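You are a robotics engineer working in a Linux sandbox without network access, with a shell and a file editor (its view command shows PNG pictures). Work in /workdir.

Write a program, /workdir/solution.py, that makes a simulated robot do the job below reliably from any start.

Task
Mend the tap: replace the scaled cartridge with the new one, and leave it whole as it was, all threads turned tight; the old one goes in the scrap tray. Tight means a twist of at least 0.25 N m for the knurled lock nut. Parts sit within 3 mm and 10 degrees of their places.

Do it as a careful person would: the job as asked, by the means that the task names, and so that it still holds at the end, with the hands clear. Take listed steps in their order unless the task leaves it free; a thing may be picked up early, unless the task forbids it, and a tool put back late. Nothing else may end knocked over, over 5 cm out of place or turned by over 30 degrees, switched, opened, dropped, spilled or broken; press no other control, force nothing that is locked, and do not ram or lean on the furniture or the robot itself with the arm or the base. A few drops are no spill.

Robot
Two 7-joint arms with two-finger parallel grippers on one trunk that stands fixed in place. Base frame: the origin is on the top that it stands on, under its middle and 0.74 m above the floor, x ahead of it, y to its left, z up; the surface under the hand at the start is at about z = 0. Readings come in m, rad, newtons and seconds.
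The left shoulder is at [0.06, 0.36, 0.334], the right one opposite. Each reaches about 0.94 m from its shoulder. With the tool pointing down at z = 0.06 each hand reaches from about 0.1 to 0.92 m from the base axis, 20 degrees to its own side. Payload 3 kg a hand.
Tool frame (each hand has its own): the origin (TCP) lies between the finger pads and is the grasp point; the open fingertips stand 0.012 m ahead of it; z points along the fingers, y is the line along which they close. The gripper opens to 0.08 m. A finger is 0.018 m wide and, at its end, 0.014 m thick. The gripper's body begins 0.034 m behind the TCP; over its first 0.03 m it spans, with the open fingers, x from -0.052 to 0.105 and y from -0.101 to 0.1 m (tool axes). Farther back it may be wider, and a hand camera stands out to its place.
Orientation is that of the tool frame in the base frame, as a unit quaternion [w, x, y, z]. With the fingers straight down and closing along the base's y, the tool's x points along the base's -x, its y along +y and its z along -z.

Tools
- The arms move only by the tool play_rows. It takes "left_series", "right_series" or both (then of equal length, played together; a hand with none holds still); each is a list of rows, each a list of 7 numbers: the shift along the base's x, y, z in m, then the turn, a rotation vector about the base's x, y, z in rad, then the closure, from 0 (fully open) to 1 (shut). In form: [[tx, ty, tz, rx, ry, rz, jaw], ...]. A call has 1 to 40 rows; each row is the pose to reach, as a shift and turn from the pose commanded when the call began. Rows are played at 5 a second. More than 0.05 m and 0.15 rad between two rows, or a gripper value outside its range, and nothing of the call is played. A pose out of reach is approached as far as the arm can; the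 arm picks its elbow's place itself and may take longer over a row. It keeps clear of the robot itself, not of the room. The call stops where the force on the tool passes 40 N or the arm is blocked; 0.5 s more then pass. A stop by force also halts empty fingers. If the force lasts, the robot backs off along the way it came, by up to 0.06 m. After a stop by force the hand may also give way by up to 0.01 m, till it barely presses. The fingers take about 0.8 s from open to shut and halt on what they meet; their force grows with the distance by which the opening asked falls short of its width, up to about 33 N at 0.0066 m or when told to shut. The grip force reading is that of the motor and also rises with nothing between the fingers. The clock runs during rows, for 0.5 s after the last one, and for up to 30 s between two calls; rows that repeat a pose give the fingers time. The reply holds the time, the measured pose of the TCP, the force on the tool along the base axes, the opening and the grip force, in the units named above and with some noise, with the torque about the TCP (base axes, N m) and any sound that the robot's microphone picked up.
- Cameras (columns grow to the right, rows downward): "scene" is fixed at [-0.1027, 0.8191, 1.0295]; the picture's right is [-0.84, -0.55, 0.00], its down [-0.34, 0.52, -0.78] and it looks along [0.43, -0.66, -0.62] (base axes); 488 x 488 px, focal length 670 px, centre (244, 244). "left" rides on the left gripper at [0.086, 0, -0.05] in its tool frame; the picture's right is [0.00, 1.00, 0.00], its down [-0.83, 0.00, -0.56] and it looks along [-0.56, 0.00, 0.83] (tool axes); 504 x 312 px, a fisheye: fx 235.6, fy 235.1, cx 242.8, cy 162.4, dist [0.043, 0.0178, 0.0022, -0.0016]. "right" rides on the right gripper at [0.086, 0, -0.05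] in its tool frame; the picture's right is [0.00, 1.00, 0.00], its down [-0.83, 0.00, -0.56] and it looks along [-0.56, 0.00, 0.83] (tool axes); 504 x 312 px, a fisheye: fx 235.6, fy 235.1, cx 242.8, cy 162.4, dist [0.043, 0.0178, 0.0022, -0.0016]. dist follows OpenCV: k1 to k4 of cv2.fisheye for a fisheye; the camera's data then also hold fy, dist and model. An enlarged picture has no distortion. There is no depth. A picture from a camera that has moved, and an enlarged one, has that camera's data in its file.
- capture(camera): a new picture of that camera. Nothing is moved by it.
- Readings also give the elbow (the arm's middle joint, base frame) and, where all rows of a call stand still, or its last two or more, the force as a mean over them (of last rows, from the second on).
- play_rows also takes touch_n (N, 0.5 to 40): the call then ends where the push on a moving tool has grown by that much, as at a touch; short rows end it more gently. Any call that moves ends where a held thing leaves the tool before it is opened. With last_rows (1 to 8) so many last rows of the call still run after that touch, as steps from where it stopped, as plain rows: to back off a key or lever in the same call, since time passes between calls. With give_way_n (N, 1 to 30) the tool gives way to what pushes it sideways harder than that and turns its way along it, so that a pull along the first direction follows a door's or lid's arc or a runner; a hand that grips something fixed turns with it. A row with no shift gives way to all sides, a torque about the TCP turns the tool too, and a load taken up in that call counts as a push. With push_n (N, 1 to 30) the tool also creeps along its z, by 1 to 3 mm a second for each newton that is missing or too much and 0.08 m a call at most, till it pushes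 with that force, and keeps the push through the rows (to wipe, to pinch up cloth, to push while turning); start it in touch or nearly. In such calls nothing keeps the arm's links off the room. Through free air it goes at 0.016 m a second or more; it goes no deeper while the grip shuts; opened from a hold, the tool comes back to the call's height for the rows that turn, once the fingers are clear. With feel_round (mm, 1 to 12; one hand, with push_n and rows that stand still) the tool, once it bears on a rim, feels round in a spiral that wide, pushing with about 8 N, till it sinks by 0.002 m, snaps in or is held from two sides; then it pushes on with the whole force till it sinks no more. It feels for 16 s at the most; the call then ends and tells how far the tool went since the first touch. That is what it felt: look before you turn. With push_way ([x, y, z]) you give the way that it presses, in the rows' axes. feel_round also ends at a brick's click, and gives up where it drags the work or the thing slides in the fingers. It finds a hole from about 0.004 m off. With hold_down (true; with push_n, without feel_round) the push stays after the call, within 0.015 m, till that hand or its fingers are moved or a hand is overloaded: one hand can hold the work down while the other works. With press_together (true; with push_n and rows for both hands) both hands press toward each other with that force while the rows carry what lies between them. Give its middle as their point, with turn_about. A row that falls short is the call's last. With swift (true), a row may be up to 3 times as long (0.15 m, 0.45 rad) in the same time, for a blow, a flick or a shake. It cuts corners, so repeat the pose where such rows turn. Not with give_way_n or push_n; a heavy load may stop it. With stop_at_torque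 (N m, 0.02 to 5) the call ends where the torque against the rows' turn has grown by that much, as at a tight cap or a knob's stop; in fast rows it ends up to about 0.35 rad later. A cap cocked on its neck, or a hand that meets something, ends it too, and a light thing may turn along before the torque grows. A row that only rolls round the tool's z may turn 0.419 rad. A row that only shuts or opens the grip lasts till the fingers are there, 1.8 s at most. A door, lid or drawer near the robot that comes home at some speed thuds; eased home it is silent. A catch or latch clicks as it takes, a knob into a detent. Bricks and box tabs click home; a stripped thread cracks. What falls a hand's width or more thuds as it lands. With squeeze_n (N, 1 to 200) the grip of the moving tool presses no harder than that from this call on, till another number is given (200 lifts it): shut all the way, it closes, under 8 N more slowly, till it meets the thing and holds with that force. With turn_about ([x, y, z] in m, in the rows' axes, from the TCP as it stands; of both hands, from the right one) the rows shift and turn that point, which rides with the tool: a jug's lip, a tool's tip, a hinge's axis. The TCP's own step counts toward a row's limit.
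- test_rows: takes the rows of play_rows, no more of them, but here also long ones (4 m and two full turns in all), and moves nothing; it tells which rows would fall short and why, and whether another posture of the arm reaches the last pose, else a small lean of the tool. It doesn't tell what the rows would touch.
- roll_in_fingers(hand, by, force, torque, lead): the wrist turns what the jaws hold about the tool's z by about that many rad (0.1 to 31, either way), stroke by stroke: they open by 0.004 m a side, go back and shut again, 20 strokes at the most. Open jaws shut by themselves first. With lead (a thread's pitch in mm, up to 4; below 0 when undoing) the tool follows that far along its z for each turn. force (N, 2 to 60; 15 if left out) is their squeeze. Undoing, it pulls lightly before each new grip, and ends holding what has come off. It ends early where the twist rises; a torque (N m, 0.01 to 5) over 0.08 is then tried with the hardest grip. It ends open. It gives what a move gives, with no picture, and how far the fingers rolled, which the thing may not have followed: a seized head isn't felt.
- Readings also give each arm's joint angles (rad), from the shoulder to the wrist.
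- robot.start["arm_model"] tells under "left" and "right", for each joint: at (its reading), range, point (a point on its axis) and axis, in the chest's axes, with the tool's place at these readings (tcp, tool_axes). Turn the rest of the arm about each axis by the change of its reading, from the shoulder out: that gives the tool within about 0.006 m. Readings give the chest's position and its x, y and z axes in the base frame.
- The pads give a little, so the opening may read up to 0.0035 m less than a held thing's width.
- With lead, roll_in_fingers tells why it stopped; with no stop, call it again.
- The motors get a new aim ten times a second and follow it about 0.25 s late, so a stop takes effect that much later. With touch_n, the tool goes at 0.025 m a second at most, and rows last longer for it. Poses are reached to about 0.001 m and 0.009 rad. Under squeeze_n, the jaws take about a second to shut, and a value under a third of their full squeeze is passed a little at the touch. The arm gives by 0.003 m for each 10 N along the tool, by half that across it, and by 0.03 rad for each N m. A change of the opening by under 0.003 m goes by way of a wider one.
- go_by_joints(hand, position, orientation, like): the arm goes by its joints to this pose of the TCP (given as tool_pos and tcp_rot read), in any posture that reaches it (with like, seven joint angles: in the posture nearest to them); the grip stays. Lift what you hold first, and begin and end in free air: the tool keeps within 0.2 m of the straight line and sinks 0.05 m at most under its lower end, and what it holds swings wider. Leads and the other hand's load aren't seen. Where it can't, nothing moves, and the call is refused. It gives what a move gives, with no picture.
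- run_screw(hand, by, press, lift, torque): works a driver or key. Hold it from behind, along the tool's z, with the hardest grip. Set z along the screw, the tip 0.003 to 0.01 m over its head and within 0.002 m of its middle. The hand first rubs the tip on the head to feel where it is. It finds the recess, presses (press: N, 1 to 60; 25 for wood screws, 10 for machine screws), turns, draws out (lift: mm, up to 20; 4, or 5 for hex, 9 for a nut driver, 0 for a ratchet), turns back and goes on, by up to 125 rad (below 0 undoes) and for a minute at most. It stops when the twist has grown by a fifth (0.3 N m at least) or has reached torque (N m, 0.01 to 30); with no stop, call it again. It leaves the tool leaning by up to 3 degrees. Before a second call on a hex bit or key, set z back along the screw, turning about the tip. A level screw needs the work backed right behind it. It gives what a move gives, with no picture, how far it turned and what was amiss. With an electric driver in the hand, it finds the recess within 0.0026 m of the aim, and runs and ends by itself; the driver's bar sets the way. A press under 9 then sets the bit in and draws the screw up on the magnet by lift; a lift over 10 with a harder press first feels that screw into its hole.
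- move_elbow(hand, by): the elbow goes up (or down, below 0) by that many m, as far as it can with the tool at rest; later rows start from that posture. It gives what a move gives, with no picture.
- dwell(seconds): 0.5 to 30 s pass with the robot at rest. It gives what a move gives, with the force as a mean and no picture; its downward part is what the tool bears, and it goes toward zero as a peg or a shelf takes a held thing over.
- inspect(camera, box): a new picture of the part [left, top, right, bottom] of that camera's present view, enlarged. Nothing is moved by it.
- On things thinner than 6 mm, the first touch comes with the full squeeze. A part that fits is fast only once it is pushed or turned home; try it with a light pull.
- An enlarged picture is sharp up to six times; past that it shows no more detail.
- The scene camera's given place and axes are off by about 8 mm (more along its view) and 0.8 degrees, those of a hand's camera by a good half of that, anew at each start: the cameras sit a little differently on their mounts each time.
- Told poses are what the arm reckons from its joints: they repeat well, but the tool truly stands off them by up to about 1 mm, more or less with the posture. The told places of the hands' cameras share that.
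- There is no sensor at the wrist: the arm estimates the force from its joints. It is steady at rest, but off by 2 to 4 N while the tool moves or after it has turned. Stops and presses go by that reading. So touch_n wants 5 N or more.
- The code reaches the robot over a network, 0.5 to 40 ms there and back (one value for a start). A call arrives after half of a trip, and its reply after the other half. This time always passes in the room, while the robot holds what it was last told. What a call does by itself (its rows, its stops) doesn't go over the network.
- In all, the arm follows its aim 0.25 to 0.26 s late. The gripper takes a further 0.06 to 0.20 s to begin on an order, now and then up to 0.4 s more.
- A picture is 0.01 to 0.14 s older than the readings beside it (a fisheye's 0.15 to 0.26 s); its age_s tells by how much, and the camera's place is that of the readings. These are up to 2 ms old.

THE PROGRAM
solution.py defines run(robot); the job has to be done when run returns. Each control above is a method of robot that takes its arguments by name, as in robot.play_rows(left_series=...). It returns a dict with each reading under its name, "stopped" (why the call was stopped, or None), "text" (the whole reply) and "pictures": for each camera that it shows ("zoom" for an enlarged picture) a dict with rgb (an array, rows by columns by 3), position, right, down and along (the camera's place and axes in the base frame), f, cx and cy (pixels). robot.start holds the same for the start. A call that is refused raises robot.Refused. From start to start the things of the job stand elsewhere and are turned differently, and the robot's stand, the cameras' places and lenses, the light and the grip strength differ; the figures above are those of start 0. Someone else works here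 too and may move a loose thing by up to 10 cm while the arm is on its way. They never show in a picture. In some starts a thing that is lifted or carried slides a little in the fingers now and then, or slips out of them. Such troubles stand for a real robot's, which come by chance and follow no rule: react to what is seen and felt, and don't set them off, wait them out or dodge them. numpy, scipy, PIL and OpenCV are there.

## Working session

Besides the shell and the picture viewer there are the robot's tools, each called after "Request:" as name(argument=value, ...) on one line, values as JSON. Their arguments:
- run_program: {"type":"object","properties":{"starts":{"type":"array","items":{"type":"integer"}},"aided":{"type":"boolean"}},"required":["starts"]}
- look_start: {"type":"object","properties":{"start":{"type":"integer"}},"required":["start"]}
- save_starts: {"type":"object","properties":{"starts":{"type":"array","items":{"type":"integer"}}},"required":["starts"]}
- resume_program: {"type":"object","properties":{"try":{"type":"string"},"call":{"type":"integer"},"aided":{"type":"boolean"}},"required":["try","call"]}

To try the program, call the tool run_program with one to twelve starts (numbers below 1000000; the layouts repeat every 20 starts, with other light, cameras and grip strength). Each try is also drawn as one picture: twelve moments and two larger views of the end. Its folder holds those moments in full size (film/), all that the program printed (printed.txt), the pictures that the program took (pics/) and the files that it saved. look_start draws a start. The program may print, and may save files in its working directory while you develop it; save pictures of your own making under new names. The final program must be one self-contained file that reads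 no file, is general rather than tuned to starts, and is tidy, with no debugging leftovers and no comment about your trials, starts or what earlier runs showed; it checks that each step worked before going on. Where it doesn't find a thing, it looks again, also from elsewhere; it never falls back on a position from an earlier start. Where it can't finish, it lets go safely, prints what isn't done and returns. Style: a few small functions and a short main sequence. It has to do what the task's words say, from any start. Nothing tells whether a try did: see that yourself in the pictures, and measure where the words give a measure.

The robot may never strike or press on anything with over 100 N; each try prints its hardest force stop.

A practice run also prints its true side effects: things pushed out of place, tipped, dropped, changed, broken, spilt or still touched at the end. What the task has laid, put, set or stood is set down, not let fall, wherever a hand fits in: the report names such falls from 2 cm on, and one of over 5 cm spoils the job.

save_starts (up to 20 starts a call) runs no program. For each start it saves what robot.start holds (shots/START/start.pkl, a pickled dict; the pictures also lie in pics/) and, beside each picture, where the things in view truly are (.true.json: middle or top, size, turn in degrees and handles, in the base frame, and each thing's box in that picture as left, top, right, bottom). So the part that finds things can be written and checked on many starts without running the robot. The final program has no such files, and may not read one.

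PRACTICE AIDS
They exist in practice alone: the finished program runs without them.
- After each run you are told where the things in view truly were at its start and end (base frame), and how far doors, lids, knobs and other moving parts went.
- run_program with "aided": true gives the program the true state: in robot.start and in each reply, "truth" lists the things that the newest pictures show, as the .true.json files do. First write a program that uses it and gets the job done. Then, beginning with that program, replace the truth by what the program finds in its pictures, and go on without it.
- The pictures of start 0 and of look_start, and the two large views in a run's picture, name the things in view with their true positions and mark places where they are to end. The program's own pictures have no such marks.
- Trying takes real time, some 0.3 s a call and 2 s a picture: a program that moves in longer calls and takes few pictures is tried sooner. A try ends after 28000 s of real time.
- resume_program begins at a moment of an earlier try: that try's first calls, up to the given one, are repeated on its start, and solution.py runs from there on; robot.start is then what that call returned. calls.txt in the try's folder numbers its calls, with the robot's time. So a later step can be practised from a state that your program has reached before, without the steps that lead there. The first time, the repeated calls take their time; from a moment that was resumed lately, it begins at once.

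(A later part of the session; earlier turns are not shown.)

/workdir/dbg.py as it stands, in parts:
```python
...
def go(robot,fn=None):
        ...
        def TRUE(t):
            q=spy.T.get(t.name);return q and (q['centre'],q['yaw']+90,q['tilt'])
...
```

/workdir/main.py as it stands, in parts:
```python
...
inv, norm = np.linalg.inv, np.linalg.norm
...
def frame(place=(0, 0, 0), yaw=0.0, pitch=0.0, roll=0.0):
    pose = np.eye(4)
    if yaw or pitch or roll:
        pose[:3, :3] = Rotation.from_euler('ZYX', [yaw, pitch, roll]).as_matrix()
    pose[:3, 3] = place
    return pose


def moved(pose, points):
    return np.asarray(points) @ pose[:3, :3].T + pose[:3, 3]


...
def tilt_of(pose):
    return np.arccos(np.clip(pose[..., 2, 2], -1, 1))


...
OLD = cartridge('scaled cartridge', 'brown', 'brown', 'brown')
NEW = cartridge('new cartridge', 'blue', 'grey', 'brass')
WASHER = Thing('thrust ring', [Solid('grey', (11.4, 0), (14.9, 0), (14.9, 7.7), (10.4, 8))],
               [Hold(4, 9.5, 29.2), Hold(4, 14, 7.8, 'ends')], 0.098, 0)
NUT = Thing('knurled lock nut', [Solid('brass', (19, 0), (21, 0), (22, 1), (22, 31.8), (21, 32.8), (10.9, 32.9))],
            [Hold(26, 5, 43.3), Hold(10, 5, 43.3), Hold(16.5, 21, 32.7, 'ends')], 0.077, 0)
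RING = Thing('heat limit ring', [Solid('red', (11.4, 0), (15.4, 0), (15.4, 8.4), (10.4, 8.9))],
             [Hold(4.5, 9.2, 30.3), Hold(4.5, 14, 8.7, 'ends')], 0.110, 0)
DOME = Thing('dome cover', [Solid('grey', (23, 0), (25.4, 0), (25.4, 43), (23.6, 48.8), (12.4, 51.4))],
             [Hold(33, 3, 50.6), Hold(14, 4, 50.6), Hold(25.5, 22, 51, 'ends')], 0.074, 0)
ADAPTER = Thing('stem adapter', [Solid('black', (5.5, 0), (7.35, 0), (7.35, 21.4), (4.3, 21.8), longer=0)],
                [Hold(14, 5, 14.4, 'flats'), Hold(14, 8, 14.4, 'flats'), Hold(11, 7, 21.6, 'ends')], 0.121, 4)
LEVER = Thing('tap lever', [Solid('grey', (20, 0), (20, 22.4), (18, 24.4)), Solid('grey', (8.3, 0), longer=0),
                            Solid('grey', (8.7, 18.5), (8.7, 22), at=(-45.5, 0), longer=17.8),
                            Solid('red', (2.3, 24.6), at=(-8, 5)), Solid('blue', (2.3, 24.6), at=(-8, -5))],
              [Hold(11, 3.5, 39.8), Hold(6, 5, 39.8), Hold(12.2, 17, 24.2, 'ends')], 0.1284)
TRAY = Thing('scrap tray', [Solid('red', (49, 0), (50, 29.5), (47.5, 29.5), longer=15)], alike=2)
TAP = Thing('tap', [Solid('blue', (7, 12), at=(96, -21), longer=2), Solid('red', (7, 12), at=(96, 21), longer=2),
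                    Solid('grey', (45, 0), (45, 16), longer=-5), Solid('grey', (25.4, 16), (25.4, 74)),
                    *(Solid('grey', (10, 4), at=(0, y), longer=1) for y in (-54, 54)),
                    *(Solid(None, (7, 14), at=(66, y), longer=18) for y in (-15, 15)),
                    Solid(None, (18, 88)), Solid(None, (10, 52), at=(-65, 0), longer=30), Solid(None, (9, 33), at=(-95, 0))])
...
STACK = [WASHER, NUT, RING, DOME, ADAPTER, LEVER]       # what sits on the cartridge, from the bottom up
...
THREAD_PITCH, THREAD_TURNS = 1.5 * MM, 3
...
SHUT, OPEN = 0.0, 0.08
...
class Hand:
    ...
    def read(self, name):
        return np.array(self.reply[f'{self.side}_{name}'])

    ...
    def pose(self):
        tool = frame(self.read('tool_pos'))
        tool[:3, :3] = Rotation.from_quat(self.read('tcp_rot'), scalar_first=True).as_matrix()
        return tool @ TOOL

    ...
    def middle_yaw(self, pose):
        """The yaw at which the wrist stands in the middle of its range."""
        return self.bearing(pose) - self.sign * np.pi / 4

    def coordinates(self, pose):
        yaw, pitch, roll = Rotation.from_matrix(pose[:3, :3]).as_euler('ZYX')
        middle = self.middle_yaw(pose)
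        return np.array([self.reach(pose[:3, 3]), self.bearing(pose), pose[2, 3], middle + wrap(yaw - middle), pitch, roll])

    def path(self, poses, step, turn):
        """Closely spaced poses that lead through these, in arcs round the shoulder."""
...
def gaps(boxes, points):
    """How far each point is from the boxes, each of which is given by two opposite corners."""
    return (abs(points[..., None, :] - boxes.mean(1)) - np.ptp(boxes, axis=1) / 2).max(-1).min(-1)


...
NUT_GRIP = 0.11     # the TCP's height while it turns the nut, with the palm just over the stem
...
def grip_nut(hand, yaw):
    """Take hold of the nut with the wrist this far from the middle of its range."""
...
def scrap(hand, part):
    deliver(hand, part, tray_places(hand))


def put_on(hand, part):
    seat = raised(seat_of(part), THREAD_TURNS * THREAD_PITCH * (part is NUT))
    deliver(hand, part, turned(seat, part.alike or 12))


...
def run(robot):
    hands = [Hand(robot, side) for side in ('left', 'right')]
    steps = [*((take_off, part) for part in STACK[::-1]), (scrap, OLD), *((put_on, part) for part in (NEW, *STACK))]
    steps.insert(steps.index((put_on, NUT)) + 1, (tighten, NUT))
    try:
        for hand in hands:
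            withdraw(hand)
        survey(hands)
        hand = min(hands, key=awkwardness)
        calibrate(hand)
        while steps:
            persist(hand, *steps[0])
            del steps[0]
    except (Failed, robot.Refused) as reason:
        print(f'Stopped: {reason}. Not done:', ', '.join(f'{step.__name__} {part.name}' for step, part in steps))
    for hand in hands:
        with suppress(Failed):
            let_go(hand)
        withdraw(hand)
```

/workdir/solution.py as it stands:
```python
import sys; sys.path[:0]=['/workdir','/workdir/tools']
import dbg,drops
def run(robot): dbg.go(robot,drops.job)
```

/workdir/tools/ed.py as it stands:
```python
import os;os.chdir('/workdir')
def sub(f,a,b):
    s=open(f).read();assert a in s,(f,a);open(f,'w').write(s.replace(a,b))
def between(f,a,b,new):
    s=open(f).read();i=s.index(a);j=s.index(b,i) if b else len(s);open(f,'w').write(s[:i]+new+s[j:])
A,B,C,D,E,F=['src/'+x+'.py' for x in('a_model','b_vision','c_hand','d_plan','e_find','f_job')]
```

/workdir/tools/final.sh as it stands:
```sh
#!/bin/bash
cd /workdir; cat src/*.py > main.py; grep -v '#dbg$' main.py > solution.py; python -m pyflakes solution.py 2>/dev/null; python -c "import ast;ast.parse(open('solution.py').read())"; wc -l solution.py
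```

```bash
cd /workdir && python - <<'E'
import sys;sys.path.insert(0,'tools')
from ed import *
sub(F,'''def put_on(hand, part):''','''def check_scrapped(hand, part):
    if gaps(TRAY.boxes, moved(inv(TRAY.pose), part.place * (1, 1, 0) + 0.015 * Z)) > 0:
        scrap(hand, part)


def put_on(hand, part):''')
sub(F,'''    steps = [*((take_off, part) for part in STACK[::-1]), (scrap, OLD), *((put_on, part) for part in (NEW, *STACK))]
    steps.insert(steps.index((put_on, NUT)) + 1, (tighten, NUT))
''','''    steps = [*((take_off, part) for part in STACK[::-1]), (scrap, OLD),
             *((put_on, part) for part in (NEW, WASHER, NUT)), (tighten, NUT),
             *((put_on, part) for part in (RING, DOME, ADAPTER, LEVER)), (check_scrapped, OLD)]
''')
E
tools/final.sh; awk 'length>120' solution.py | wc -l; cp -r src /tmp/src_036
```

```text
1139 solution.py
15
```

Request:
run_program(starts=[100,101,102,103,104,105,106,107])

```text
start 100: the program ran to its end; ended at 838 s after 626 calls; force stops 0; side effects: none; picture: runs/036_start100/film.png
truly, at the start (base frame, m): new cartridge middle [0.208, -0.03, 0.037], turned -42.0 degrees; tap lever middle [0.299, 0.05, 0.14], turned -90.0 degrees; dome cover middle [0.325, 0.05, 0.1], turned -90.0 degrees; leaflet middle [0.559, -0.004, 0.133], turned -92.0 degrees; tool box lid middle [0.614, 0.57, 0.167], turned to -0.0 degrees (shut 0.0, open 105.0); tool box middle [0.615, 0.57, 0.062], turned -87.0 degrees
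truly, at the end (base frame, m): tap lever middle [0.298, 0.05, 0.139], turned -90.0 degrees; dome cover middle [0.325, 0.05, 0.1], turned -90.0 degrees; scaled cartridge middle [0.184, -0.168, 0.041], turned -90.0 degrees; scrap top [0.186, -0.169, 0.004], turned -23.0 degrees; tool box lid middle [0.614, 0.57, 0.167], turned to -0.0 degrees (shut 0.0, open 105.0)
truly, parts that move: tool box lid turns from 0 (shut) to 105 (open) degrees: -0 at the start, -0 to -0 on the way, -0 at the end

start 101: the program ran to its end; ended at 913 s after 655 calls; force stops 0; side effects: none; picture: runs/036_start101/film.png
truly, at the start (base frame, m): new cartridge middle [0.449, 0.026, 0.037], turned -134.0 degrees; tap lever middle [0.349, 0.15, 0.14], turned -90.0 degrees; dome cover middle [0.375, 0.15, 0.1], turned -90.0 degrees; scrap top [0.284, -0.076, 0.004], turned 127.0 degrees; tool box lid middle [0.664, 0.67, 0.167], turned to -0.0 degrees (shut 0.0, open 105.0); leaflet middle [0.622, 0.068, 0.133], turned -96.0 degrees; tool box middle [0.665, 0.67, 0.062], turned -87.0 degrees; scrap tray middle [0.284, -0.076, 0.015], turned 127.0 degrees
truly, at the end (base frame, m): new cartridge middle [0.374, 0.15, 0.102], turned -90.0 degrees; tap lever middle [0.349, 0.15, 0.14], turned -89.0 degrees; dome cover middle [0.375, 0.15, 0.1], turned 146.0 degrees; scaled cartridge middle [0.282, -0.076, 0.041], turned -90.0 degrees; scrap top [0.284, -0.076, 0.004], turned 127.0 degrees; tool box lid middle [0.664, 0.67, 0.167], turned to -0.0 degrees (shut 0.0, open 105.0)
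truly, parts that move: tool box lid turns from 0 (shut) to 105 (open) degrees: -0 at the start, -0 to -0 on the way, -0 at the end
dome cover: stopped in row 14 (right hand): the held thing left the tool; the commanded pose is now the measured one

start 102: the program ran to its end; ended at 515 s after 392 calls; force stops 6, the hardest at 40 N; side effects: none; picture: runs/036_start102/film.png
truly, at the start (base frame, m): new cartridge middle [0.153, -0.088, 0.037], turned -29.0 degrees; tap lever middle [0.349, 0.1, 0.14], turned -90.0 degrees; dome cover middle [0.375, 0.1, 0.1], turned -90.0 degrees; scrap top [0.365, -0.2, 0.004], turned -90.0 degrees; leaflet middle [0.616, 0.113, 0.133], turned -102.0 degrees; tool box lid middle [0.664, 0.62, 0.167], turned to -0.0 degrees (shut 0.0, open 105.0); scrap tray middle [0.365, -0.2, 0.015], turned -90.0 degrees
truly, at the end (base frame, m): new cartridge middle [0.153, -0.088, 0.037], turned -29.0 degrees; thrust ring middle [0.375, 0.1, 0.102], turned -90.0 degrees; heat limit ring middle [0.22, -0.16, 0.005], turned -90.0 degrees; stem adapter middle [0.38, -0.04, 0.011], turned -90.0 degrees; tap lever middle [0.375, 0.3, 0.012], turned -91.0 degrees; knurled lock nut middle [0.375, 0.1, 0.098], turned -140.0 degrees; dome cover middle [0.28, -0.04, 0.026], turned -90.0 degrees; scaled cartridge middle [0.374, 0.1, 0.103], turned -90.0 degrees; scrap top [0.365, -0.2, 0.004], turned -90.0 degrees; tool box lid middle [0.664, 0.62, 0.167], turned to -0.0 degrees (shut 0.0, open 105.0)
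truly, parts that move: tool box lid turns from 0 (shut) to 105 (open) degrees: -0 at the start, -0 to -0 on the way, -0 at the end
knurled lock nut: stopped in row 15 (left hand): the force on the tool passed its limit at 40 N (the readings are from after the stop); the commanded pose is now the measured one
knurled lock nut: stopped in row 6 (left hand): the force on the tool passed its limit at 40 N (the readings are from after the stop); the commanded pose is now the measured one
knurled lock nut: stopped in row 7 (left hand): the force on the tool passed its limit at 40 N (the readings are from after the stop); the commanded pose is now the measured one
knurled lock nut: stopped in row 5 (left hand): the force on the tool passed its limit at 40 N (the readings are from after the stop); the commanded pose is now the measured one
knurled lock nut: stopped in row 9 (left hand): the force on the tool passed its limit at 40 N (the readings are from after the stop); the commanded pose is now the measured one
knurled lock nut: stopped in row 5 (left hand): the force on the tool passed its limit at 40 N (the readings are from after the stop); the commanded pose is now the measured one
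Stopped: gave up on the knurled lock nut. Not done: take_off knurled lock nut, take_off thrust ring, scrap scaled cartridge, put_on new cartridge, put_on thrust ring, put_on knurled lock nut, tighten knurled lock nut, put_on heat limit ring, put_on dome cover, put_on stem adapter, put_on tap lever, check_scrapped scaled cartridge

start 103: the program ran to its end; ended at 900 s after 648 calls; force stops 0; side effects: none; picture: runs/036_start103/film.png
truly, at the start (base frame, m): new cartridge middle [0.344, -0.043, 0.037], turned 15.0 degrees; tap lever middle [0.299, 0.1, 0.14], turned -90.0 degrees; dome cover middle [0.325, 0.1, 0.1], turned -90.0 degrees; scrap top [0.315, -0.2, 0.004], turned -90.0 degrees; leaflet middle [0.599, 0.097, 0.133], turned -94.0 degrees; tool box lid middle [0.614, 0.62, 0.167], turned to -0.0 degrees (shut 0.0, open 105.0); scrap tray middle [0.315, -0.2, 0.015], turned -90.0 degrees; tool box middle [0.615, 0.62, 0.062], turned -87.0 degrees
truly, at the end (base frame, m): new cartridge middle [0.324, 0.1, 0.102], turned -90.0 degrees; tap lever middle [0.3, 0.101, 0.141], turned -91.0 degrees; dome cover middle [0.325, 0.1, 0.1], turned -90.0 degrees; scaled cartridge middle [0.323, -0.179, 0.041], turned -90.0 degrees; scrap top [0.315, -0.2, 0.004], turned -90.0 degrees; tool box lid middle [0.614, 0.62, 0.167], turned to -0.0 degrees (shut 0.0, open 105.0)
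truly, parts that move: tool box lid turns from 0 (shut) to 105 (open) degrees: -0 at the start, -0 to -0 on the way, -0 at the end

start 104: the program ran to its end; ended at 1169 s after 862 calls; force stops 0; side effects: none; picture: runs/036_start104/film.png
truly, at the start (base frame, m): new cartridge middle [0.249, 0.078, 0.037], turned 5.0 degrees; tap lever middle [0.349, 0.1, 0.14], turned -90.0 degrees; dome cover middle [0.375, 0.1, 0.1], turned -90.0 degrees; scrap top [0.367, -0.142, 0.004], turned 153.0 degrees; leaflet middle [0.631, 0.128, 0.133], turned -76.0 degrees; tool box lid middle [0.664, 0.62, 0.167], turned to -0.0 degrees (shut 0.0, open 105.0); scrap tray middle [0.367, -0.142, 0.015], turned 153.0 degrees
truly, at the end (base frame, m): tap lever middle [0.35, 0.101, 0.141], turned -90.0 degrees; dome cover middle [0.375, 0.1, 0.1], turned -90.0 degrees; scaled cartridge middle [0.365, -0.141, 0.041], turned -89.0 degrees; scrap top [0.366, -0.143, 0.004], turned 153.0 degrees; tool box lid middle [0.664, 0.62, 0.167], turned to -0.0 degrees (shut 0.0, open 105.0)
truly, parts that move: tool box lid turns from 0 (shut) to 105 (open) degrees: -0 at the start, -0 to -0 on the way, -0 at the end
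knurled lock nut: stopped in row 11 (right hand): the held thing left the tool; the commanded pose is now the measured one
knurled lock nut: the hand met something on the way down
knurled lock nut: stopped in row 16 (right hand): the held thing left the tool; the commanded pose is now the measured one
knurled lock nut: stopped in row 32 (right hand): the arm was blocked (forearm on something outside); the commanded pose is now the measured one

start 105: the program ran to its end; ended at 1050 s after 737 calls; force stops 0; side effects: none; picture: runs/036_start105/film.png
truly, at the start (base frame, m): new cartridge middle [0.199, 0.069, 0.037], turned -115.0 degrees; tap lever middle [0.249, 0.15, 0.14], turned -90.0 degrees; dome cover middle [0.275, 0.15, 0.1], turned -90.0 degrees; scrap top [0.265, -0.15, 0.004], turned -90.0 degrees; leaflet middle [0.501, 0.046, 0.133], turned -105.0 degrees; tool box lid middle [0.564, 0.67, 0.167], turned to -0.0 degrees (shut 0.0, open 105.0)
truly, at the end (base frame, m): new cartridge middle [0.273, 0.151, 0.102], turned -91.0 degrees; tap lever middle [0.248, 0.15, 0.139], turned -90.0 degrees; dome cover middle [0.275, 0.15, 0.1], turned -90.0 degrees; scaled cartridge middle [0.273, -0.125, 0.041], turned -90.0 degrees; scrap top [0.265, -0.15, 0.004], turned -90.0 degrees; tool box lid middle [0.564, 0.67, 0.167], turned to -0.0 degrees (shut 0.0, open 105.0); tool box middle [0.565, 0.67, 0.062], turned -87.0 degrees
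truly, parts that move: tool box lid turns from 0 (shut) to 105 (open) degrees: -0 at the start, -0 to -0 on the way, -0 at the end
thrust ring: it is no longer in the fingers
heat limit ring: the hand met something on the way down

start 106: the program ran to its end; ended at 896 s after 639 calls; force stops 0; side effects: none; picture: runs/036_start106/film.png
truly, at the start (base frame, m): tap lever middle [0.299, 0.2, 0.14], turned -90.0 degrees; dome cover middle [0.325, 0.2, 0.1], turned -90.0 degrees; scrap top [0.315, -0.1, 0.004], turned -90.0 degrees; tool box lid middle [0.614, 0.72, 0.167], turned to -0.0 degrees (shut 0.0, open 105.0); leaflet middle [0.6, 0.277, 0.133], turned -85.0 degrees; scrap tray middle [0.315, -0.1, 0.015], turned -90.0 degrees; tool box middle [0.615, 0.72, 0.062], turned -87.0 degrees
truly, at the end (base frame, m): tap lever middle [0.299, 0.201, 0.141], turned -90.0 degrees; dome cover middle [0.325, 0.2, 0.1], turned -90.0 degrees; scaled cartridge middle [0.313, -0.1, 0.041], turned -90.0 degrees; scrap top [0.315, -0.1, 0.004], turned -90.0 degrees; tool box lid middle [0.614, 0.72, 0.167], turned to -0.0 degrees (shut 0.0, open 105.0)
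truly, parts that move: tool box lid turns from 0 (shut) to 105 (open) degrees: -0 at the start, -0 to -0 on the way, -0 at the end

start 107: the program ran to its end; ended at 864 s after 624 calls; force stops 0; side effects: none; picture: runs/036_start107/film.png
truly, at the start (base frame, m): new cartridge middle [0.352, -0.019, 0.037], turned -163.0 degrees; tap lever middle [0.299, 0.1, 0.14], turned -90.0 degrees; dome cover middle [0.325, 0.1, 0.1], turned -90.0 degrees; tool box lid middle [0.614, 0.62, 0.167], turned to -0.0 degrees (shut 0.0, open 105.0); leaflet middle [0.566, 0.084, 0.133], turned -78.0 degrees
truly, at the end (base frame, m): new cartridge middle [0.323, 0.1, 0.102], turned -90.0 degrees; tap lever middle [0.298, 0.101, 0.14], turned -90.0 degrees; dome cover middle [0.325, 0.1, 0.1], turned -91.0 degrees; scaled cartridge middle [0.175, -0.061, 0.041], turned -90.0 degrees; scrap top [0.163, -0.084, 0.004], turned 38.0 degrees; tool box lid middle [0.614, 0.62, 0.167], turned to -0.0 degrees (shut 0.0, open 105.0)
truly, parts that move: tool box lid turns from 0 (shut) to 105 (open) degrees: -0 at the start, -0 to -0 on the way, -0 at the end
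```

```bash
cd /workdir; ls runs/036_start102 runs/036_start102/pics | head -30; wc runs/036_start102/calls.txt; grep -n "passed its limit" runs/036_start102/calls.txt | cut -c1-250; sed -n 200,240p runs/036_start102/calls.txt | cut -c1-220
```

```text
runs/036_start102:
calls.txt
film
film.png
pics
printed.txt
solution.py

runs/036_start102/pics:
000_left.json
000_left.png
000_right.json
000_right.png
000_scene.json
000_scene.png
006_zoom.json
006_zoom.png
010_zoom.json
010_zoom.png
015_zoom.json
015_zoom.png
019_zoom.json
019_zoom.png
025_zoom.json
025_zoom.png
028_zoom.json
028_zoom.png
032_zoom.json
032_zoom.png
036_zoom.json
 392 1568 7971 runs/036_start102/calls.txt
200 272.8 s play_rows
201 276.7 s play_rows
202 277.5 s play_rows
203 278.2 s play_rows
204 279.0 s play_rows
205 280.7 s play_rows
206 285.8 s play_rows
207 286.8 s play_rows
208 290.7 s play_rows
209 291.5 s play_rows
210 292.2 s play_rows
211 293.0 s play_rows
212 294.6 s play_rows
213 300.0 s play_rows
214 301.4 s play_rows
215 305.3 s play_rows
216 306.1 s play_rows
217 306.8 s play_rows
218 307.6 s play_rows
219 309.2 s play_rows
220 313.0 s play_rows
221 314.1 s dwell
222 316.4 s play_rows
223 318.1 s play_rows
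224 322.1 s play_rows
225 323.1 s dwell
226 323.1 s inspect
227 323.3 s inspect
228 323.7 s inspect
229 323.8 s inspect
230 324.0 s inspect
231 324.1 s inspect
232 326.9 s play_rows
233 328.0 s dwell
234 328.0 s inspect
235 329.8 s play_rows
236 330.9 s dwell
237 330.9 s inspect
238 332.8 s play_rows
239 333.8 s dwell
240 333.8 s inspect
```

View /workdir/runs/036_start102/film.png

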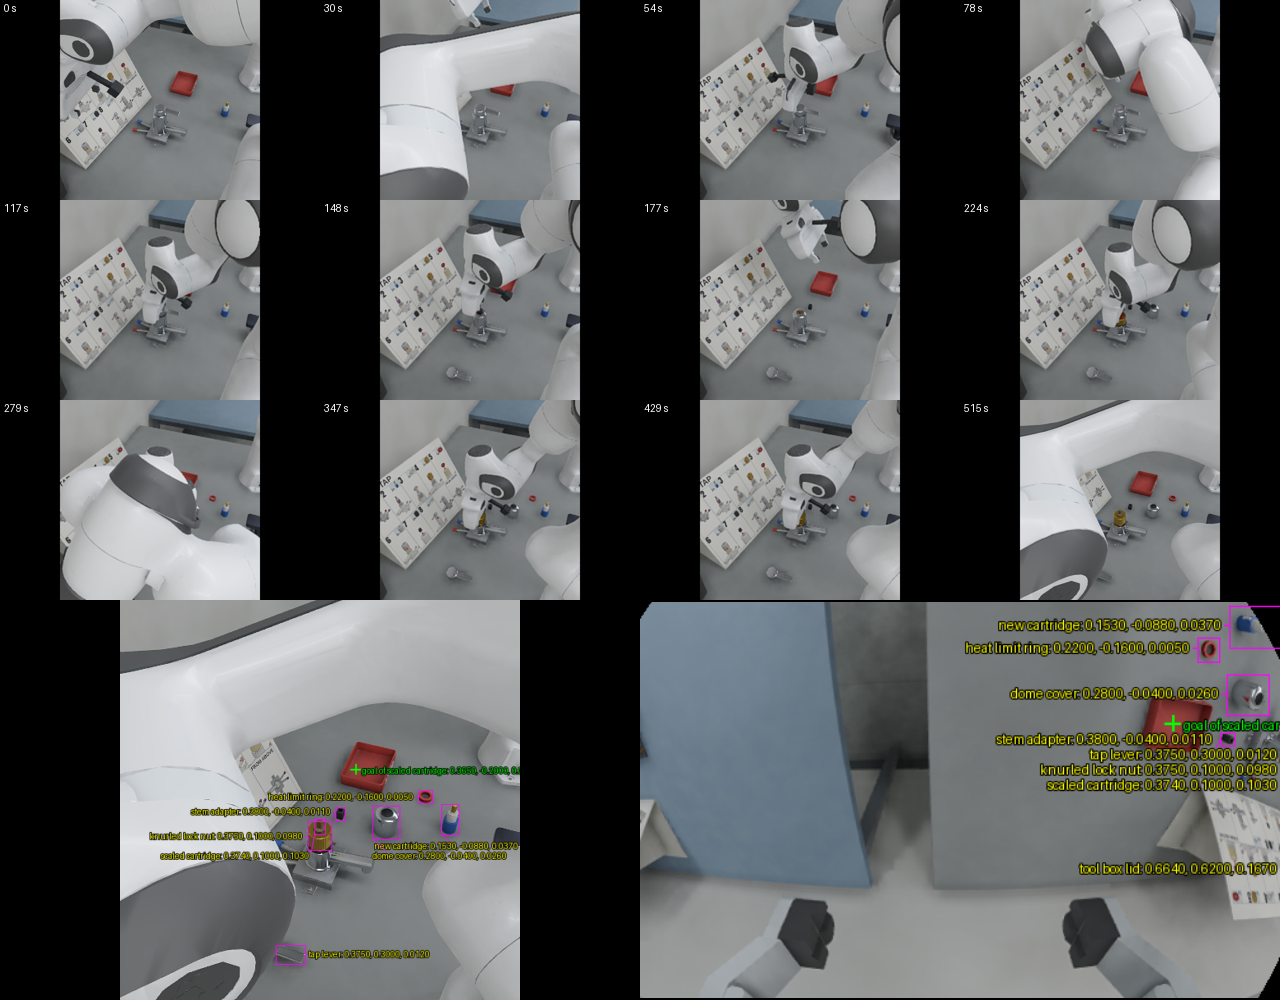

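```bash
cd /workdir && cat tools/res.py; cat runs/031_start52/solution.py | head -50; cut -c1-200 runs/031_start52/log.txt | head -40; sed -n 180,199p runs/036_start102/calls.txt; cat spy.py
```

```text
"resume helper: rebuild state from a fit pickle"
import pickle,glob,re,numpy as np
def state(M,robot,run,call,side):
    run='/workdir/runs/'+run
    f=[f for f in sorted(glob.glob(run+'/fit_*.pkl')) if int(f[-8:-4])<=call][-1];d=pickle.load(open(f,'rb'))
    for t in M.THINGS: t.pose=d['poses'][t.name];t.seen=True
    M.ROOM.skin=d['room'].astype(float)
    import json;from PIL import Image
    pics=robot.start.setdefault('pictures',{})
    for sd in('left','right'):
        j=json.load(open(run+'/pics/000_%s.json'%sd));j['rgb']=np.array(Image.open(run+'/pics/000_%s.png'%sd));pics[sd]=j
    hand=M.Hand(robot,side);x=np.array(re.search(r'CAL \[(.*?)\]',open(run+'/log.txt').read()).group(1).split(),float)
    hand.camera=M.CAMERA@M.frame(x[4:7],*x[7:]);hand.white=d['views'][0][2];hand.opening=float(hand.read('width'))
    return hand
import sys; sys.path[:0]=['/workdir','/workdir/tools']
import dbg,res,numpy as np
def exp(M,robot):
    hand=res.state(M,robot,'027_start52',455,'left');globals().update({k:v for k,v in vars(M).items() if k!='run' and k[0]!='_'})
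    def show(t): print(t,((hand.pose-TAP.pose)[:3,3]*1000).round(1),'yaw %.0f'%np.degrees(hand.coordinates(hand.pose)[3]),'tilt %.1f'%np.degrees(tilt_of(hand.pose)),'F',hand.read('wrist_force'),'M',hand.read('moment'),hand.read('width'),hand.read('gripper_force'),hand.read('joint angles').round(2),TRUE(NUT),TRUE(NEW))
    hand.opening=OPEN
    approach(hand, NUT, frame((NUT_GRIP - NUT.pose[2, 3]) * Z, -yaw_of(NUT.pose)))
    turns=-2.75;strokes=4
    for k in range(4):
        grip_nut(hand,-np.pi*turns/strokes);show('grip')
        place = TAP.pose[:3, 3] + (NUT_GRIP + THREAD_PITCH * turns / strokes) * Z
        ok=hand.go(frame(place, hand.middle_yaw(TAP.pose) + np.pi * turns / strokes), turn=0.22, swift=True);show('end %s'%ok)
    for k in range(6):
        grip_nut(hand,1.5);show('grip')
        hand.reply = hand.robot.roll_in_fingers(hand=hand.side, by=3, force=25, torque=TWIST, lead=THREAD_PITCH / MM);show('roll')
def run(robot): dbg.go(robot,exp)
  3 confirm knurled lock nut 0.33 shift [-0.  -0.2  0. ] yaw 0.0 tilt 0.0 | err [-0.4  0.1 -0. ] yaw 10 tilt 0
grip [  0.   -0.3 111.8] yaw 24 tilt 0.2 F [-1.2 -1.2  0.4] M [-0.03 -0.08  0.02] 0.0437 31.1 [-0.51 -0.48  1.67  2.72  0.96  0.6   0.71] ([0.275, 0.05, 0.098], -10.0, 0) ([0.274, 0.05, 0.103], 0.0, 0
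end True [  0.5  -0.1 110.7] yaw -224 tilt 0.2 F [-2.7 -9.7  0.7] M [ 0.76 -0.32 -0.32] 0.0437 30.9 [-0.2  -0.02  1.17  2.8   0.05  0.34 -2.99] ([0.275, 0.05, 0.097], 102.0, 0) ([0.274, 0.05, 0.103], 
grip [  0.8   0.3 112.2] yaw 23 tilt 0.3 F [-1.1 -2.5 -0.7] M [-0.13 -0.22 -0.03] 0.0432 31.0 [-0.53 -0.32  1.65  2.75  0.76  0.48  0.84] ([0.275, 0.05, 0.097], 102.0, 0) ([0.274, 0.05, 0.103], 0.0, 0
end True [ -0.5   0.5 110.8] yaw -224 tilt 0.4 F [-5.1  4.7  5.3] M [ 0.59  0.2  -0.13] 0.0432 30.3 [-0.15 -0.02  1.12  2.8   0.04  0.36 -2.98] ([0.275, 0.05, 0.096], 215.0, 0) ([0.274, 0.05, 0.103], 
grip [ -0.9  -0.7 112.2] yaw 24 tilt 0.3 F [-0.9 -0.4 -0.5] M [-0.04 -0.1   0.02] 0.0429 30.5 [-0.5  -0.52  1.66  2.72  1.01  0.61  0.68] ([0.275, 0.05, 0.096], 215.0, 0) ([0.274, 0.05, 0.103], 0.0, 0
end True [  0.3  -0.1 111.3] yaw -224 tilt 0.3 F [-4.6  2.1  9.2] M [ 0.92 -0.19 -0.09] 0.0424 29.4 [-0.18 -0.02  1.16  2.8   0.06  0.35 -2.99] ([0.275, 0.05, 0.095], -29.0, 0) ([0.274, 0.05, 0.103], 
grip [  0.2  -0.1 112.3] yaw 24 tilt 0.4 F [-2.3 -0.8  1. ] M [-0.01 -0.02 -0.1 ] 0.0432 31.0 [-0.5  -0.58  1.66  2.71  1.05  0.66  0.65] ([0.275, 0.05, 0.095], -29.0, 0) ([0.274, 0.05, 0.103], 0.0, 0
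end True [ -0.1   0.1 110.6] yaw -224 tilt 0.1 F [-3.  -0.2  3.5] M [ 0.93 -0.33 -0.17] 0.0428 29.8 [-0.24 -0.02  1.22  2.8   0.05  0.35 -2.98] ([0.275, 0.05, 0.094], 87.0, 0) ([0.274, 0.05, 0.103], 0
grip [  0.2  -0.1 111.2] yaw -15 tilt 0.1 F [-3.1 -2.3  0.9] M [ 0.15 -0.12 -0.01] 0.043 30.7 [-0.51 -0.56  1.67  2.71  1.05  0.65 -0.02] ([0.275, 0.05, 0.094], 87.0, 0) ([0.274, 0.05, 0.103], 0.0, 0)
   !! 42 ['fingers rolled: 1.868', 'strokes: 3', 'stopped: the twist at the wrist rose to the torque asked for']
   ** 42 685.9 knurled lock nut LOST [0.275, 0.05, 0.094] -3.0 -> [0.275, 0.05, 0.093] -108.0 tilt 0
roll [  0.3  -0.4 111.2] yaw -72 tilt 0.4 F [-3.2 -2.3  1.6] M [ 0.29 -0.12 -0.05] 0.0654 0.1 [-0.54 -0.26  1.65  2.76  0.64  0.44 -0.74] ([0.275, 0.05, 0.093], -18.0, 0) ([0.274, 0.05, 0.102], 0.0, 0
grip [ -0.1   0.  111.9] yaw -14 tilt 0.4 F [-1.6 -1.7  0.7] M [ 0.37 -0.18  0.16] 0.0435 30.9 [-0.51 -0.47  1.66  2.73  0.96  0.58  0.05] ([0.275, 0.05, 0.093], -18.0, 0) ([0.274, 0.05, 0.102], 0.0, 
   !! 49 ['stopped: the force on the tool passed its limit at 40 N (the readings are from after the stop); the commanded pose is now the measured one', 'fingers rolled: 1.833', 'strokes: 3']
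roll [  1.    0.7 112.4] yaw -123 tilt 0.4 F [-4.5 -0.4  6.2] M [ 0.52 -0.09 -0.19] 0.0432 22.8 [-0.44 -0.09  1.46  2.8   0.26  0.36 -1.36] ([0.275, 0.05, 0.093], -24.0, 0) ([0.274, 0.05, 0.102], 0.0,
grip [ -0.4   0.1 112.2] yaw -14 tilt 0.4 F [-3.9 -2.6  0. ] M [-0.21  0.11 -0.05] 0.0429 30.6 [-0.52 -0.41  1.66  2.74  0.89  0.55  0.1 ] ([0.275, 0.05, 0.093], -24.0, 0) ([0.274, 0.05, 0.102], 0.0, 
   !! 56 ['stopped: the force on the tool passed its limit at 40 N (the readings are from after the stop); the commanded pose is now the measured one', 'fingers rolled: 0.0', 'strokes: 1']
   ** 56 717.2 knurled lock nut LOST [0.275, 0.05, 0.093] -108.0 -> [0.275, 0.05, 0.093] -117.0 tilt 0
roll [ -0.4   0.  112.2] yaw -14 tilt 0.5 F [-1.7 -2.3  0.2] M [ 0.37 -0.07 -0.09] 0.0556 0.1 [-0.52 -0.41  1.66  2.73  0.88  0.55  0.1 ] ([0.275, 0.05, 0.093], -27.0, 0) ([0.274, 0.05, 0.102], 0.0, 0
grip [  0.   -0.3 111.9] yaw -14 tilt 0.3 F [-3.2 -2.9  0.2] M [ 0.41 -0.19  0.39] 0.0426 31.2 [-0.52 -0.42  1.66  2.74  0.88  0.55  0.11] ([0.275, 0.05, 0.093], -27.0, 0) ([0.274, 0.05, 0.102], 0.0, 
   !! 63 ['fingers rolled: 1.047', 'strokes: 3', 'stopped: the twist at the wrist rose to the torque asked for']
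roll [  0.3  -0.8 112.4] yaw -78 tilt 0.1 F [-4.1 -2.8  0.1] M [ 0.5  -0.19 -0.18] 0.065 0.0 [-0.52 -0.16  1.58  2.78  0.45  0.39 -0.71] ([0.275, 0.05, 0.093], -27.0, 0) ([0.274, 0.05, 0.102], 0.0, 0)
grip [  0.5  -0.2 112.3] yaw -14 tilt 0.2 F [-1.5 -2.2  1.6] M [ 0.14 -0.09 -0.06] 0.0424 30.6 [-0.52 -0.39  1.66  2.74  0.84  0.53  0.13] ([0.275, 0.05, 0.093], -27.0, 0) ([0.274, 0.05, 0.102], 0.0, 
   !! 70 ['fingers rolled: 0.0', 'strokes: 2', 'stopped: the twist at the wrist rose to the torque asked for']
roll [  0.3  -0.1 112.2] yaw -17 tilt 0.0 F [-1.7 -0.4  0.2] M [-0.16  0.01 -0.12] 0.0646 0.2 [-0.52 -0.37  1.66  2.74  0.83  0.52  0.1 ] ([0.275, 0.05, 0.093], -30.0, 0) ([0.274, 0.05, 0.102], 0.0, 0
grip [  0.3  -0.1 112.1] yaw -14 tilt 0.0 F [-2.2 -0.1  1.8] M [-0.32 -0.17 -0.42] 0.0423 30.8 [-0.52 -0.38  1.66  2.74  0.84  0.52  0.13] ([0.275, 0.05, 0.093], -30.0, 0) ([0.274, 0.05, 0.102], 0.0, 
   !! 74 ['fingers rolled: 0.0', 'strokes: 2', 'stopped: the twist at the wrist rose to the torque asked for']
roll [  0.9  -0.3 112.2] yaw -15 tilt 0.4 F [-0.9 -1.8 -0.5] M [0.22 0.2  0.02] 0.0643 0.0 [-0.52 -0.37  1.66  2.74  0.83  0.5   0.12] ([0.275, 0.05, 0.093], -30.0, 0) ([0.274, 0.05, 0.102], 0.0, 0)
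TIME 204 {'play_rows': (63, 110), 'dwell': (1, 1), 'inspect': (1, 2), 'move_elbow': (3, 3), 'roll_in_fingers': (6, 88)}
FINAL {'new cartridge': ([0.274, 0.05, 0.102], -90.0, 0), 'heat limit ring': ([0.381, -0.16, 0.005], -90.0, 0), 'stem adapter': ([0.38, -0.08, 0.011], -90.0, 0), 'tap lever': ([0.394, -0.26, 0.012], -
180 247.9 s inspect
181 248.0 s inspect
182 248.3 s inspect
183 248.5 s inspect
184 248.7 s inspect
185 248.9 s inspect
186 251.3 s play_rows
187 252.3 s dwell
188 252.3 s inspect
189 253.2 s play_rows
190 254.0 s play_rows
191 254.7 s play_rows
192 258.1 s play_rows
193 258.8 s play_rows
194 259.6 s play_rows
195 260.3 s play_rows
196 261.3 s play_rows
197 264.6 s play_rows
198 266.3 s play_rows
199 271.4 s play_rows
"""dev wrapper: logs truth changes, stores pictures with truth + readings"""
import numpy as np, pickle, os, time
from scipy.spatial.transform import Rotation as Rot
SKIP=('tool box','tool box lid','scrap')
class Spy:
    def __init__(s,robot,save=True):
        s.robot=robot;s.cost={};s.t0=time.time();s.start=robot.start;s.Refused=robot.Refused;s.n=0;s.T={};s.read=robot.start;s.tag='';s.rel={};s.save=save;s.shots=[];s.rest={}
        s.note(robot.start,'start')
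    def note(s,r,name):
        if 'left_tool_pos' in r: s.read=r
        ex=[l for l in r['text'].split('\n') if not l.startswith(('left_','right_','chest','time_s','stops so','taken')) and 'joints allow' not in l and 'every row is' not in l and 'f, cx' not in l and 'as much as was asked' not in l]
        if ex and not os.environ.get('Q'): print('   !!',s.n,ex)
        for t in r.get('truth') or []:
            n=t['name']
            if (n=='thrust ring' and 0.04<max(s.read['left_width']*(s.read['left_gripper_force']>8),s.read['right_width']*(s.read['right_gripper_force']>8))) or n in SKIP or 'centre' not in t or 'yaw' not in t: continue
            s.T[n]=t;c=np.array(t['centre'])
            held=None
            for d in('left','right'):
                p=np.array(s.read[d+'_tool_pos'])
                if s.read[d+'_gripper_force']>8 and s.read[d+'_width']>0.003 and np.linalg.norm(p-c)<0.06: held=d
            old=s.rest.get(n);s.rest.setdefault(n,t)
            moved=old is not None and (np.abs(c-old['centre']).max()>0.0025 or abs((t['yaw']-old['yaw']+180)%360-180)>6 or abs(t['tilt']-old['tilt'])>3)
            if held:
                R=Rot.from_quat(s.read[held+'_tcp_rot'],scalar_first=True);yaw=(R*Rot.from_quat([0,1,0,0]).inv()).as_euler('ZYX',degrees=True)[0]
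                rel=np.r_[R.inv().apply(c-s.read[held+'_tool_pos'])*1000,(t['yaw']+90-yaw+180)%360-180,t['tilt']]
                if n in s.rel and moved:
                    d=rel-s.rel[n];d[3]=(d[3]+180)%360-180
                    if np.abs(d[:3]).max()>1.6 or (abs(d[3])>2.5 and 'nut' not in n) or abs(d[4])>1.5: print('   ~~',s.n,s.read['time_s'],n,'in hand',s.rel[n].round(1),'->',rel.round(1),'at',t['centre']);s.rel[n]=rel
                elif n not in s.rel or not s.T[n].get('m'): s.rel[n]=rel
            else:
                was=s.rel.pop(n,None)
                if moved: print('   **',s.n,s.read['time_s'],n,'LOST' if was is not None else 'MOVED',old['centre'],old['yaw'],'->',t['centre'],t['yaw'],'tilt',t['tilt'])
            if moved: s.rest[n]=t
        if s.save and name!='start':
            for k,p in r.get('pictures',{}).items():
                pickle.dump(dict(pic=p,tag=s.tag,truth=dict(s.T),read={a:b for a,b in s.read.items() if a not in('pictures','truth','text','arm_model')}),open('shot_%03d.pkl'%s.n,'wb'))
    def __getattr__(s,name):
        def f(**k):
            if s.n>1700 or time.time()-s.t0>3300: raise SystemError('cap')
            t=time.time();r=getattr(s.robot,name)(**k);c=s.cost.setdefault(name,[0,0]);c[0]+=1;c[1]+=time.time()-t;s.n+=1;s.note(r,name);return r
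        return f
np.set_printoptions(suppress=True,linewidth=200)

def logged(fn,robot,save=True):
    import contextlib,traceback
    with open('log.txt','w',buffering=1) as f, contextlib.redirect_stdout(f):
        spy=Spy(robot,save)
        try: fn(spy)
        except Exception: traceback.print_exc(file=f)
        print('TIME',round(time.time()-spy.t0),{k:(a,round(b)) for k,(a,b) in spy.cost.items()})
        print('FINAL',{n:(t['centre'],t['yaw'],t['tilt']) for n,t in spy.T.items()})
```

```bash
cd /workdir && cat > solution.py <<'E'
import sys; sys.path[:0]=['/workdir','/workdir/tools']
import dbg,numpy as np
def exp(M,robot):
    robot.start['pictures']={'left':None}
    globals().update({k:v for k,v in vars(M).items() if k!='run' and k[0]!='_'})
    hand=Hand(robot,'left');TAP.pose=frame(hand.pose[:3,3]*(1,1,0));print(hand.pose[:3,3])
    def show(t): print(t,((hand.pose-TAP.pose)[:3,3]*1000).round(1),'%.2f'%(hand.coordinates(hand.pose)[3]-hand.middle_yaw(TAP.pose)),'t%.1f'%np.degrees(tilt_of(hand.pose)),'F',hand.read('wrist_force').round(),hand.read('joint angles').round(2),hand.read('elbow').round(2))
    show('start')
    def stroke(a,b,z0,z1,**o):
        return hand.go(frame(TAP.pose[:3,3]+z1*Z,hand.middle_yaw(TAP.pose)+b),**o)
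    grip_nut(hand,-2.5);show('grip')
    for y in np.arange(-2,2.6,.5):
        ok=stroke(0,y,0,NUT_GRIP+THREAD_PITCH*(y+2.5)/6.283,turn=.22,swift=True);show('%s'%ok)
    for rep in range(3):
      for sg in (1,1,1,-1,-1,-1):
        grip_nut(hand,-2.5*sg)
        ok=stroke(0,2.5*sg,0,NUT_GRIP+THREAD_PITCH*sg*.8,turn=.22,swift=True);show('%d %s'%(sg,ok))
def run(robot): dbg.go(robot,exp)
E
```

```text
(no output)
```

Request:
resume_program(try="036_start102", call=195, aided=true)

```text
start 102: the program ran to its end; ended at 517 s after 135 calls; force stops 0; side effects: hk lock nut is still touched; picture: runs/037_start102/film.png
truly, at the start (base frame, m): new cartridge middle [0.153, -0.088, 0.037], turned -29.0 degrees; tap lever middle [0.349, 0.1, 0.14], turned -90.0 degrees; dome cover middle [0.375, 0.1, 0.1], turned -90.0 degrees; scrap top [0.365, -0.2, 0.004], turned -90.0 degrees; leaflet middle [0.616, 0.113, 0.133], turned -102.0 degrees; tool box lid middle [0.664, 0.62, 0.167], turned to -0.0 degrees (shut 0.0, open 105.0); scrap tray middle [0.365, -0.2, 0.015], turned -90.0 degrees
truly, at the end (base frame, m): new cartridge middle [0.153, -0.088, 0.037], turned -29.0 degrees; heat limit ring middle [0.22, -0.16, 0.005], turned -90.0 degrees; stem adapter middle [0.38, -0.04, 0.011], turned -90.0 degrees; tap lever middle [0.375, 0.3, 0.012], turned -91.0 degrees; knurled lock nut middle [0.375, 0.1, 0.094], turned 57.0 degrees; dome cover middle [0.28, -0.04, 0.026], turned -90.0 degrees; scaled cartridge middle [0.374, 0.1, 0.103], turned -90.0 degrees; scrap top [0.365, -0.2, 0.004], turned -90.0 degrees; leaflet middle [0.616, 0.113, 0.133], turned -102.0 degrees; scrap tray middle [0.365, -0.2, 0.015], turned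 -90.0 degrees
truly, parts that move: tool box lid turns from 0 (shut) to 105 (open) degrees: -0 at the start, -0 to -0 on the way, -0 at the end
```

```bash
cd /workdir && cut -c1-200 runs/037*/log.txt | head -60
```

```text
[0.3746 0.1007 0.1094]
start [  0.    0.  109.4] 1.48 t0.1 F [ 2. -2.  2.] [-0.52  0.18  1.13  2.69 -0.4   0.4   0.98] [0.18 0.34 0.64]
grip [ -0.2  -0.1 110.2] -2.50 t0.1 F [7. 0. 2.] [-0.9   0.83  1.42  2.6  -1.23  0.88 -2.46] [0.27 0.5  0.54]
True [ -0.5  -0.5 110.3] -2.00 t0.1 F [ 6. -2. -0.] [-0.89  0.77  1.41  2.6  -1.18  0.83 -1.98] [0.27 0.49 0.55]
True [ -0.6  -1.2 110.4] -1.50 t0.0 F [ 2. -5. -1.] [-0.87  0.68  1.4   2.61 -1.12  0.76 -1.52] [0.26 0.47 0.57]
True [ -0.4  -1.6 110.5] -1.00 t0.3 F [ 5. -9. -2.] [-0.85  0.6   1.38  2.62 -1.04  0.69 -1.06] [0.25 0.45 0.59]
True [ -0.1  -1.7 110.7] -0.50 t0.3 F [  6. -17.   1.] [-0.81  0.5   1.35  2.63 -0.94  0.61 -0.63] [0.23 0.43 0.6 ]
True [  0.4  -1.7 110.9] -0.00 t0.2 F [  4. -22.   0.] [-0.77  0.4   1.32  2.64 -0.82  0.54 -0.21] [0.22 0.4  0.62]
True [  0.8  -1.3 111.1] 0.50 t0.4 F [  6. -28.   0.] [-0.71  0.3   1.27  2.66 -0.66  0.47  0.19] [0.2  0.38 0.63]
True [  0.8  -0.9 111.2] 1.00 t0.4 F [  3. -31.   0.] [-0.63  0.23  1.22  2.67 -0.52  0.44  0.58] [0.19 0.36 0.64]
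True [  0.8  -0.6 111.2] 1.50 t0.4 F [  6. -33.   1.] [-0.53  0.17  1.14  2.69 -0.38  0.4   0.98] [0.17 0.34 0.64]
True [  0.7  -0.4 111.4] 2.00 t0.5 F [  7. -33.  -1.] [-0.42  0.13  1.05  2.7  -0.28  0.39  1.41] [0.16 0.33 0.64]
True [  0.7  -0.1 111.7] 2.50 t0.7 F [  5. -32.   2.] [-0.33  0.11  0.97  2.7  -0.21  0.39  1.86] [0.16 0.32 0.64]
1 True [  0.6  -0.2 110.9] 2.50 t0.0 F [ 2. -2. -0.] [-0.25  0.1   0.9   2.7  -0.22  0.39  1.87] [0.16 0.32 0.64]
1 True [  0.8   0.  110.9] 2.50 t0.1 F [-1. -0.  2.] [-0.18  0.09  0.83  2.7  -0.19  0.39  1.86] [0.16 0.32 0.64]
1 True [  0.8   0.2 111.7] 2.50 t0.3 F [-3. -5.  2.] [-0.19  0.09  0.84  2.7  -0.18  0.38  1.85] [0.15 0.32 0.64]
-1 True [  0.2  -0.5 109. ] -2.51 t0.3 F [10. -5. -1.] [-0.88  0.76  1.4   2.6  -1.18  0.82 -2.49] [0.27 0.48 0.55]
-1 True [ -0.3  -0.3 108.7] -2.49 t0.0 F [ 9. -1.  0.] [-0.88  0.75  1.4   2.6  -1.18  0.82 -2.48] [0.27 0.48 0.56]
-1 True [ -0.5   0.2 109.5] -2.51 t0.3 F [ 9. -1.  3.] [-0.89  0.75  1.41  2.6  -1.18  0.81 -2.49] [0.26 0.48 0.56]
1 True [  0.5  -0.7 110.9] 2.50 t0.5 F [ 0. -6.  1.] [-0.18  0.1   0.84  2.7  -0.21  0.39  1.87] [0.16 0.32 0.64]
1 True [  1.1   0.5 110.9] 2.50 t0.3 F [-4. -2.  3.] [-0.12  0.09  0.78  2.7  -0.17  0.38  1.83] [0.15 0.31 0.64]
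1 True [  0.6  -0.4 110.8] 2.51 t0.4 F [ 0. -6.  2.] [-0.12  0.09  0.78  2.7  -0.18  0.38  1.85] [0.15 0.31 0.64]
-1 True [  0.   -0.5 108.5] -2.51 t0.3 F [ 9. -6. -2.] [-0.84  0.6   1.37  2.62 -1.06  0.68 -2.56] [0.25 0.45 0.59]
-1 True [  0.1  -0.5 109.4] -2.50 t0.7 F [10. -5.  1.] [-0.85  0.59  1.37  2.62 -1.06  0.68 -2.55] [0.25 0.45 0.59]
-1 True [  0.5  -0.7 108.7] -2.51 t0.2 F [ 9. -3.  1.] [-0.84  0.59  1.37  2.62 -1.05  0.68 -2.56] [0.25 0.45 0.59]
1 True [  0.4  -0.4 111.7] 2.50 t0.3 F [-4. -6.  3.] [-0.07  0.08  0.73  2.7  -0.14  0.38  1.82] [0.15 0.31 0.64]
1 True [  0.8   0.  110.8] 2.50 t0.1 F [-2. -6.  0.] [-0.01  0.08  0.67  2.7  -0.14  0.38  1.82] [0.15 0.31 0.64]
1 True [  0.8  -0.3 111.2] 2.51 t0.1 F [-3. -7.  2.] [ 0.06  0.08  0.61  2.7  -0.12  0.38  1.81] [0.15 0.31 0.64]
-1 True [  0.   -0.4 109. ] -2.50 t0.3 F [ 18. -15. -14.] [-0.68  0.28  1.25  2.67 -0.62  0.45 -2.84] [0.2  0.37 0.63]
-1 True [  0.3  -0.8 108.8] -2.50 t0.1 F [12. -6. -1.] [-0.63  0.25  1.21  2.67 -0.57  0.44 -2.88] [0.19 0.36 0.63]
-1 True [  0.1  -0.7 109.1] -2.50 t0.1 F [11. -2. -1.] [-0.64  0.25  1.22  2.67 -0.57  0.44 -2.88] [0.19 0.36 0.63]
TIME 386 {'play_rows': (135, 386)}
FINAL {'new cartridge': ([0.153, -0.088, 0.037], -29.0, 0), 'tap lever': ([0.375, 0.3, 0.012], -91.0, 0), 'dome cover': ([0.28, -0.04, 0.026], -90.0, 0), 'leaflet': ([0.616, 0.113, 0.133], -102.0, 0),
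```

```bash
cd /workdir && cat > solution.py <<'E'
import sys; sys.path[:0]=['/workdir','/workdir/tools']
import dbg,numpy as np
def exp(M,robot):
    robot.start['pictures']={'left':None}
    globals().update({k:v for k,v in vars(M).items() if k!='run' and k[0]!='_'})
    hand=Hand(robot,'left');TAP.pose=frame((.3746,.1007,0));hand.opening=SHUT
    def show(t): print(t,((hand.pose-TAP.pose)[:3,3]*1000).round(1),'%.2f'%(hand.coordinates(hand.pose)[3]-hand.middle_yaw(TAP.pose)),'t%.1f'%np.degrees(tilt_of(hand.pose)),'F',hand.read('wrist_force').round(),'M',hand.read('moment'),hand.read('width'),hand.read('gripper_force'),hand.read('joint angles').round(2),TRUE(NUT))
    show('start')
    ok=hand.go(frame(TAP.pose[:3,3]+(NUT_GRIP+THREAD_PITCH*.8)*Z,hand.middle_yaw(TAP.pose)+np.pi*.8),turn=.22,swift=True);show('%s'%ok)
def run(robot): dbg.go(robot,exp)
E
```

```text
(no output)
```

Request:
resume_program(try="036_start102", call=219, aided=true)

```text
start 102: the program ran to its end; ended at 313 s after 1 calls; force stops 1, the hardest at 40 N; side effects: hk lock nut is still touched; picture: runs/038_start102/film.png
truly, at the start (base frame, m): new cartridge middle [0.153, -0.088, 0.037], turned -29.0 degrees; tap lever middle [0.349, 0.1, 0.14], turned -90.0 degrees; dome cover middle [0.375, 0.1, 0.1], turned -90.0 degrees; scrap top [0.365, -0.2, 0.004], turned -90.0 degrees; leaflet middle [0.616, 0.113, 0.133], turned -102.0 degrees; tool box lid middle [0.664, 0.62, 0.167], turned to -0.0 degrees (shut 0.0, open 105.0); scrap tray middle [0.365, -0.2, 0.015], turned -90.0 degrees
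truly, at the end (base frame, m): new cartridge middle [0.153, -0.088, 0.037], turned -29.0 degrees; heat limit ring middle [0.22, -0.16, 0.005], turned -90.0 degrees; stem adapter middle [0.38, -0.04, 0.011], turned -90.0 degrees; tap lever middle [0.375, 0.3, 0.012], turned -91.0 degrees; knurled lock nut middle [0.375, 0.1, 0.098], turned -135.0 degrees; dome cover middle [0.28, -0.04, 0.026], turned -90.0 degrees; scaled cartridge middle [0.374, 0.1, 0.103], turned -90.0 degrees; scrap top [0.365, -0.2, 0.004], turned -90.0 degrees; leaflet middle [0.616, 0.113, 0.133], turned -102.0 degrees; scrap tray middle [0.365, -0.2, 0.015], turned -90.0 degrees
truly, parts that move: tool box lid turns from 0 (shut) to 105 (open) degrees: -0 at the start, -0 to -0 on the way, -0 at the end
```

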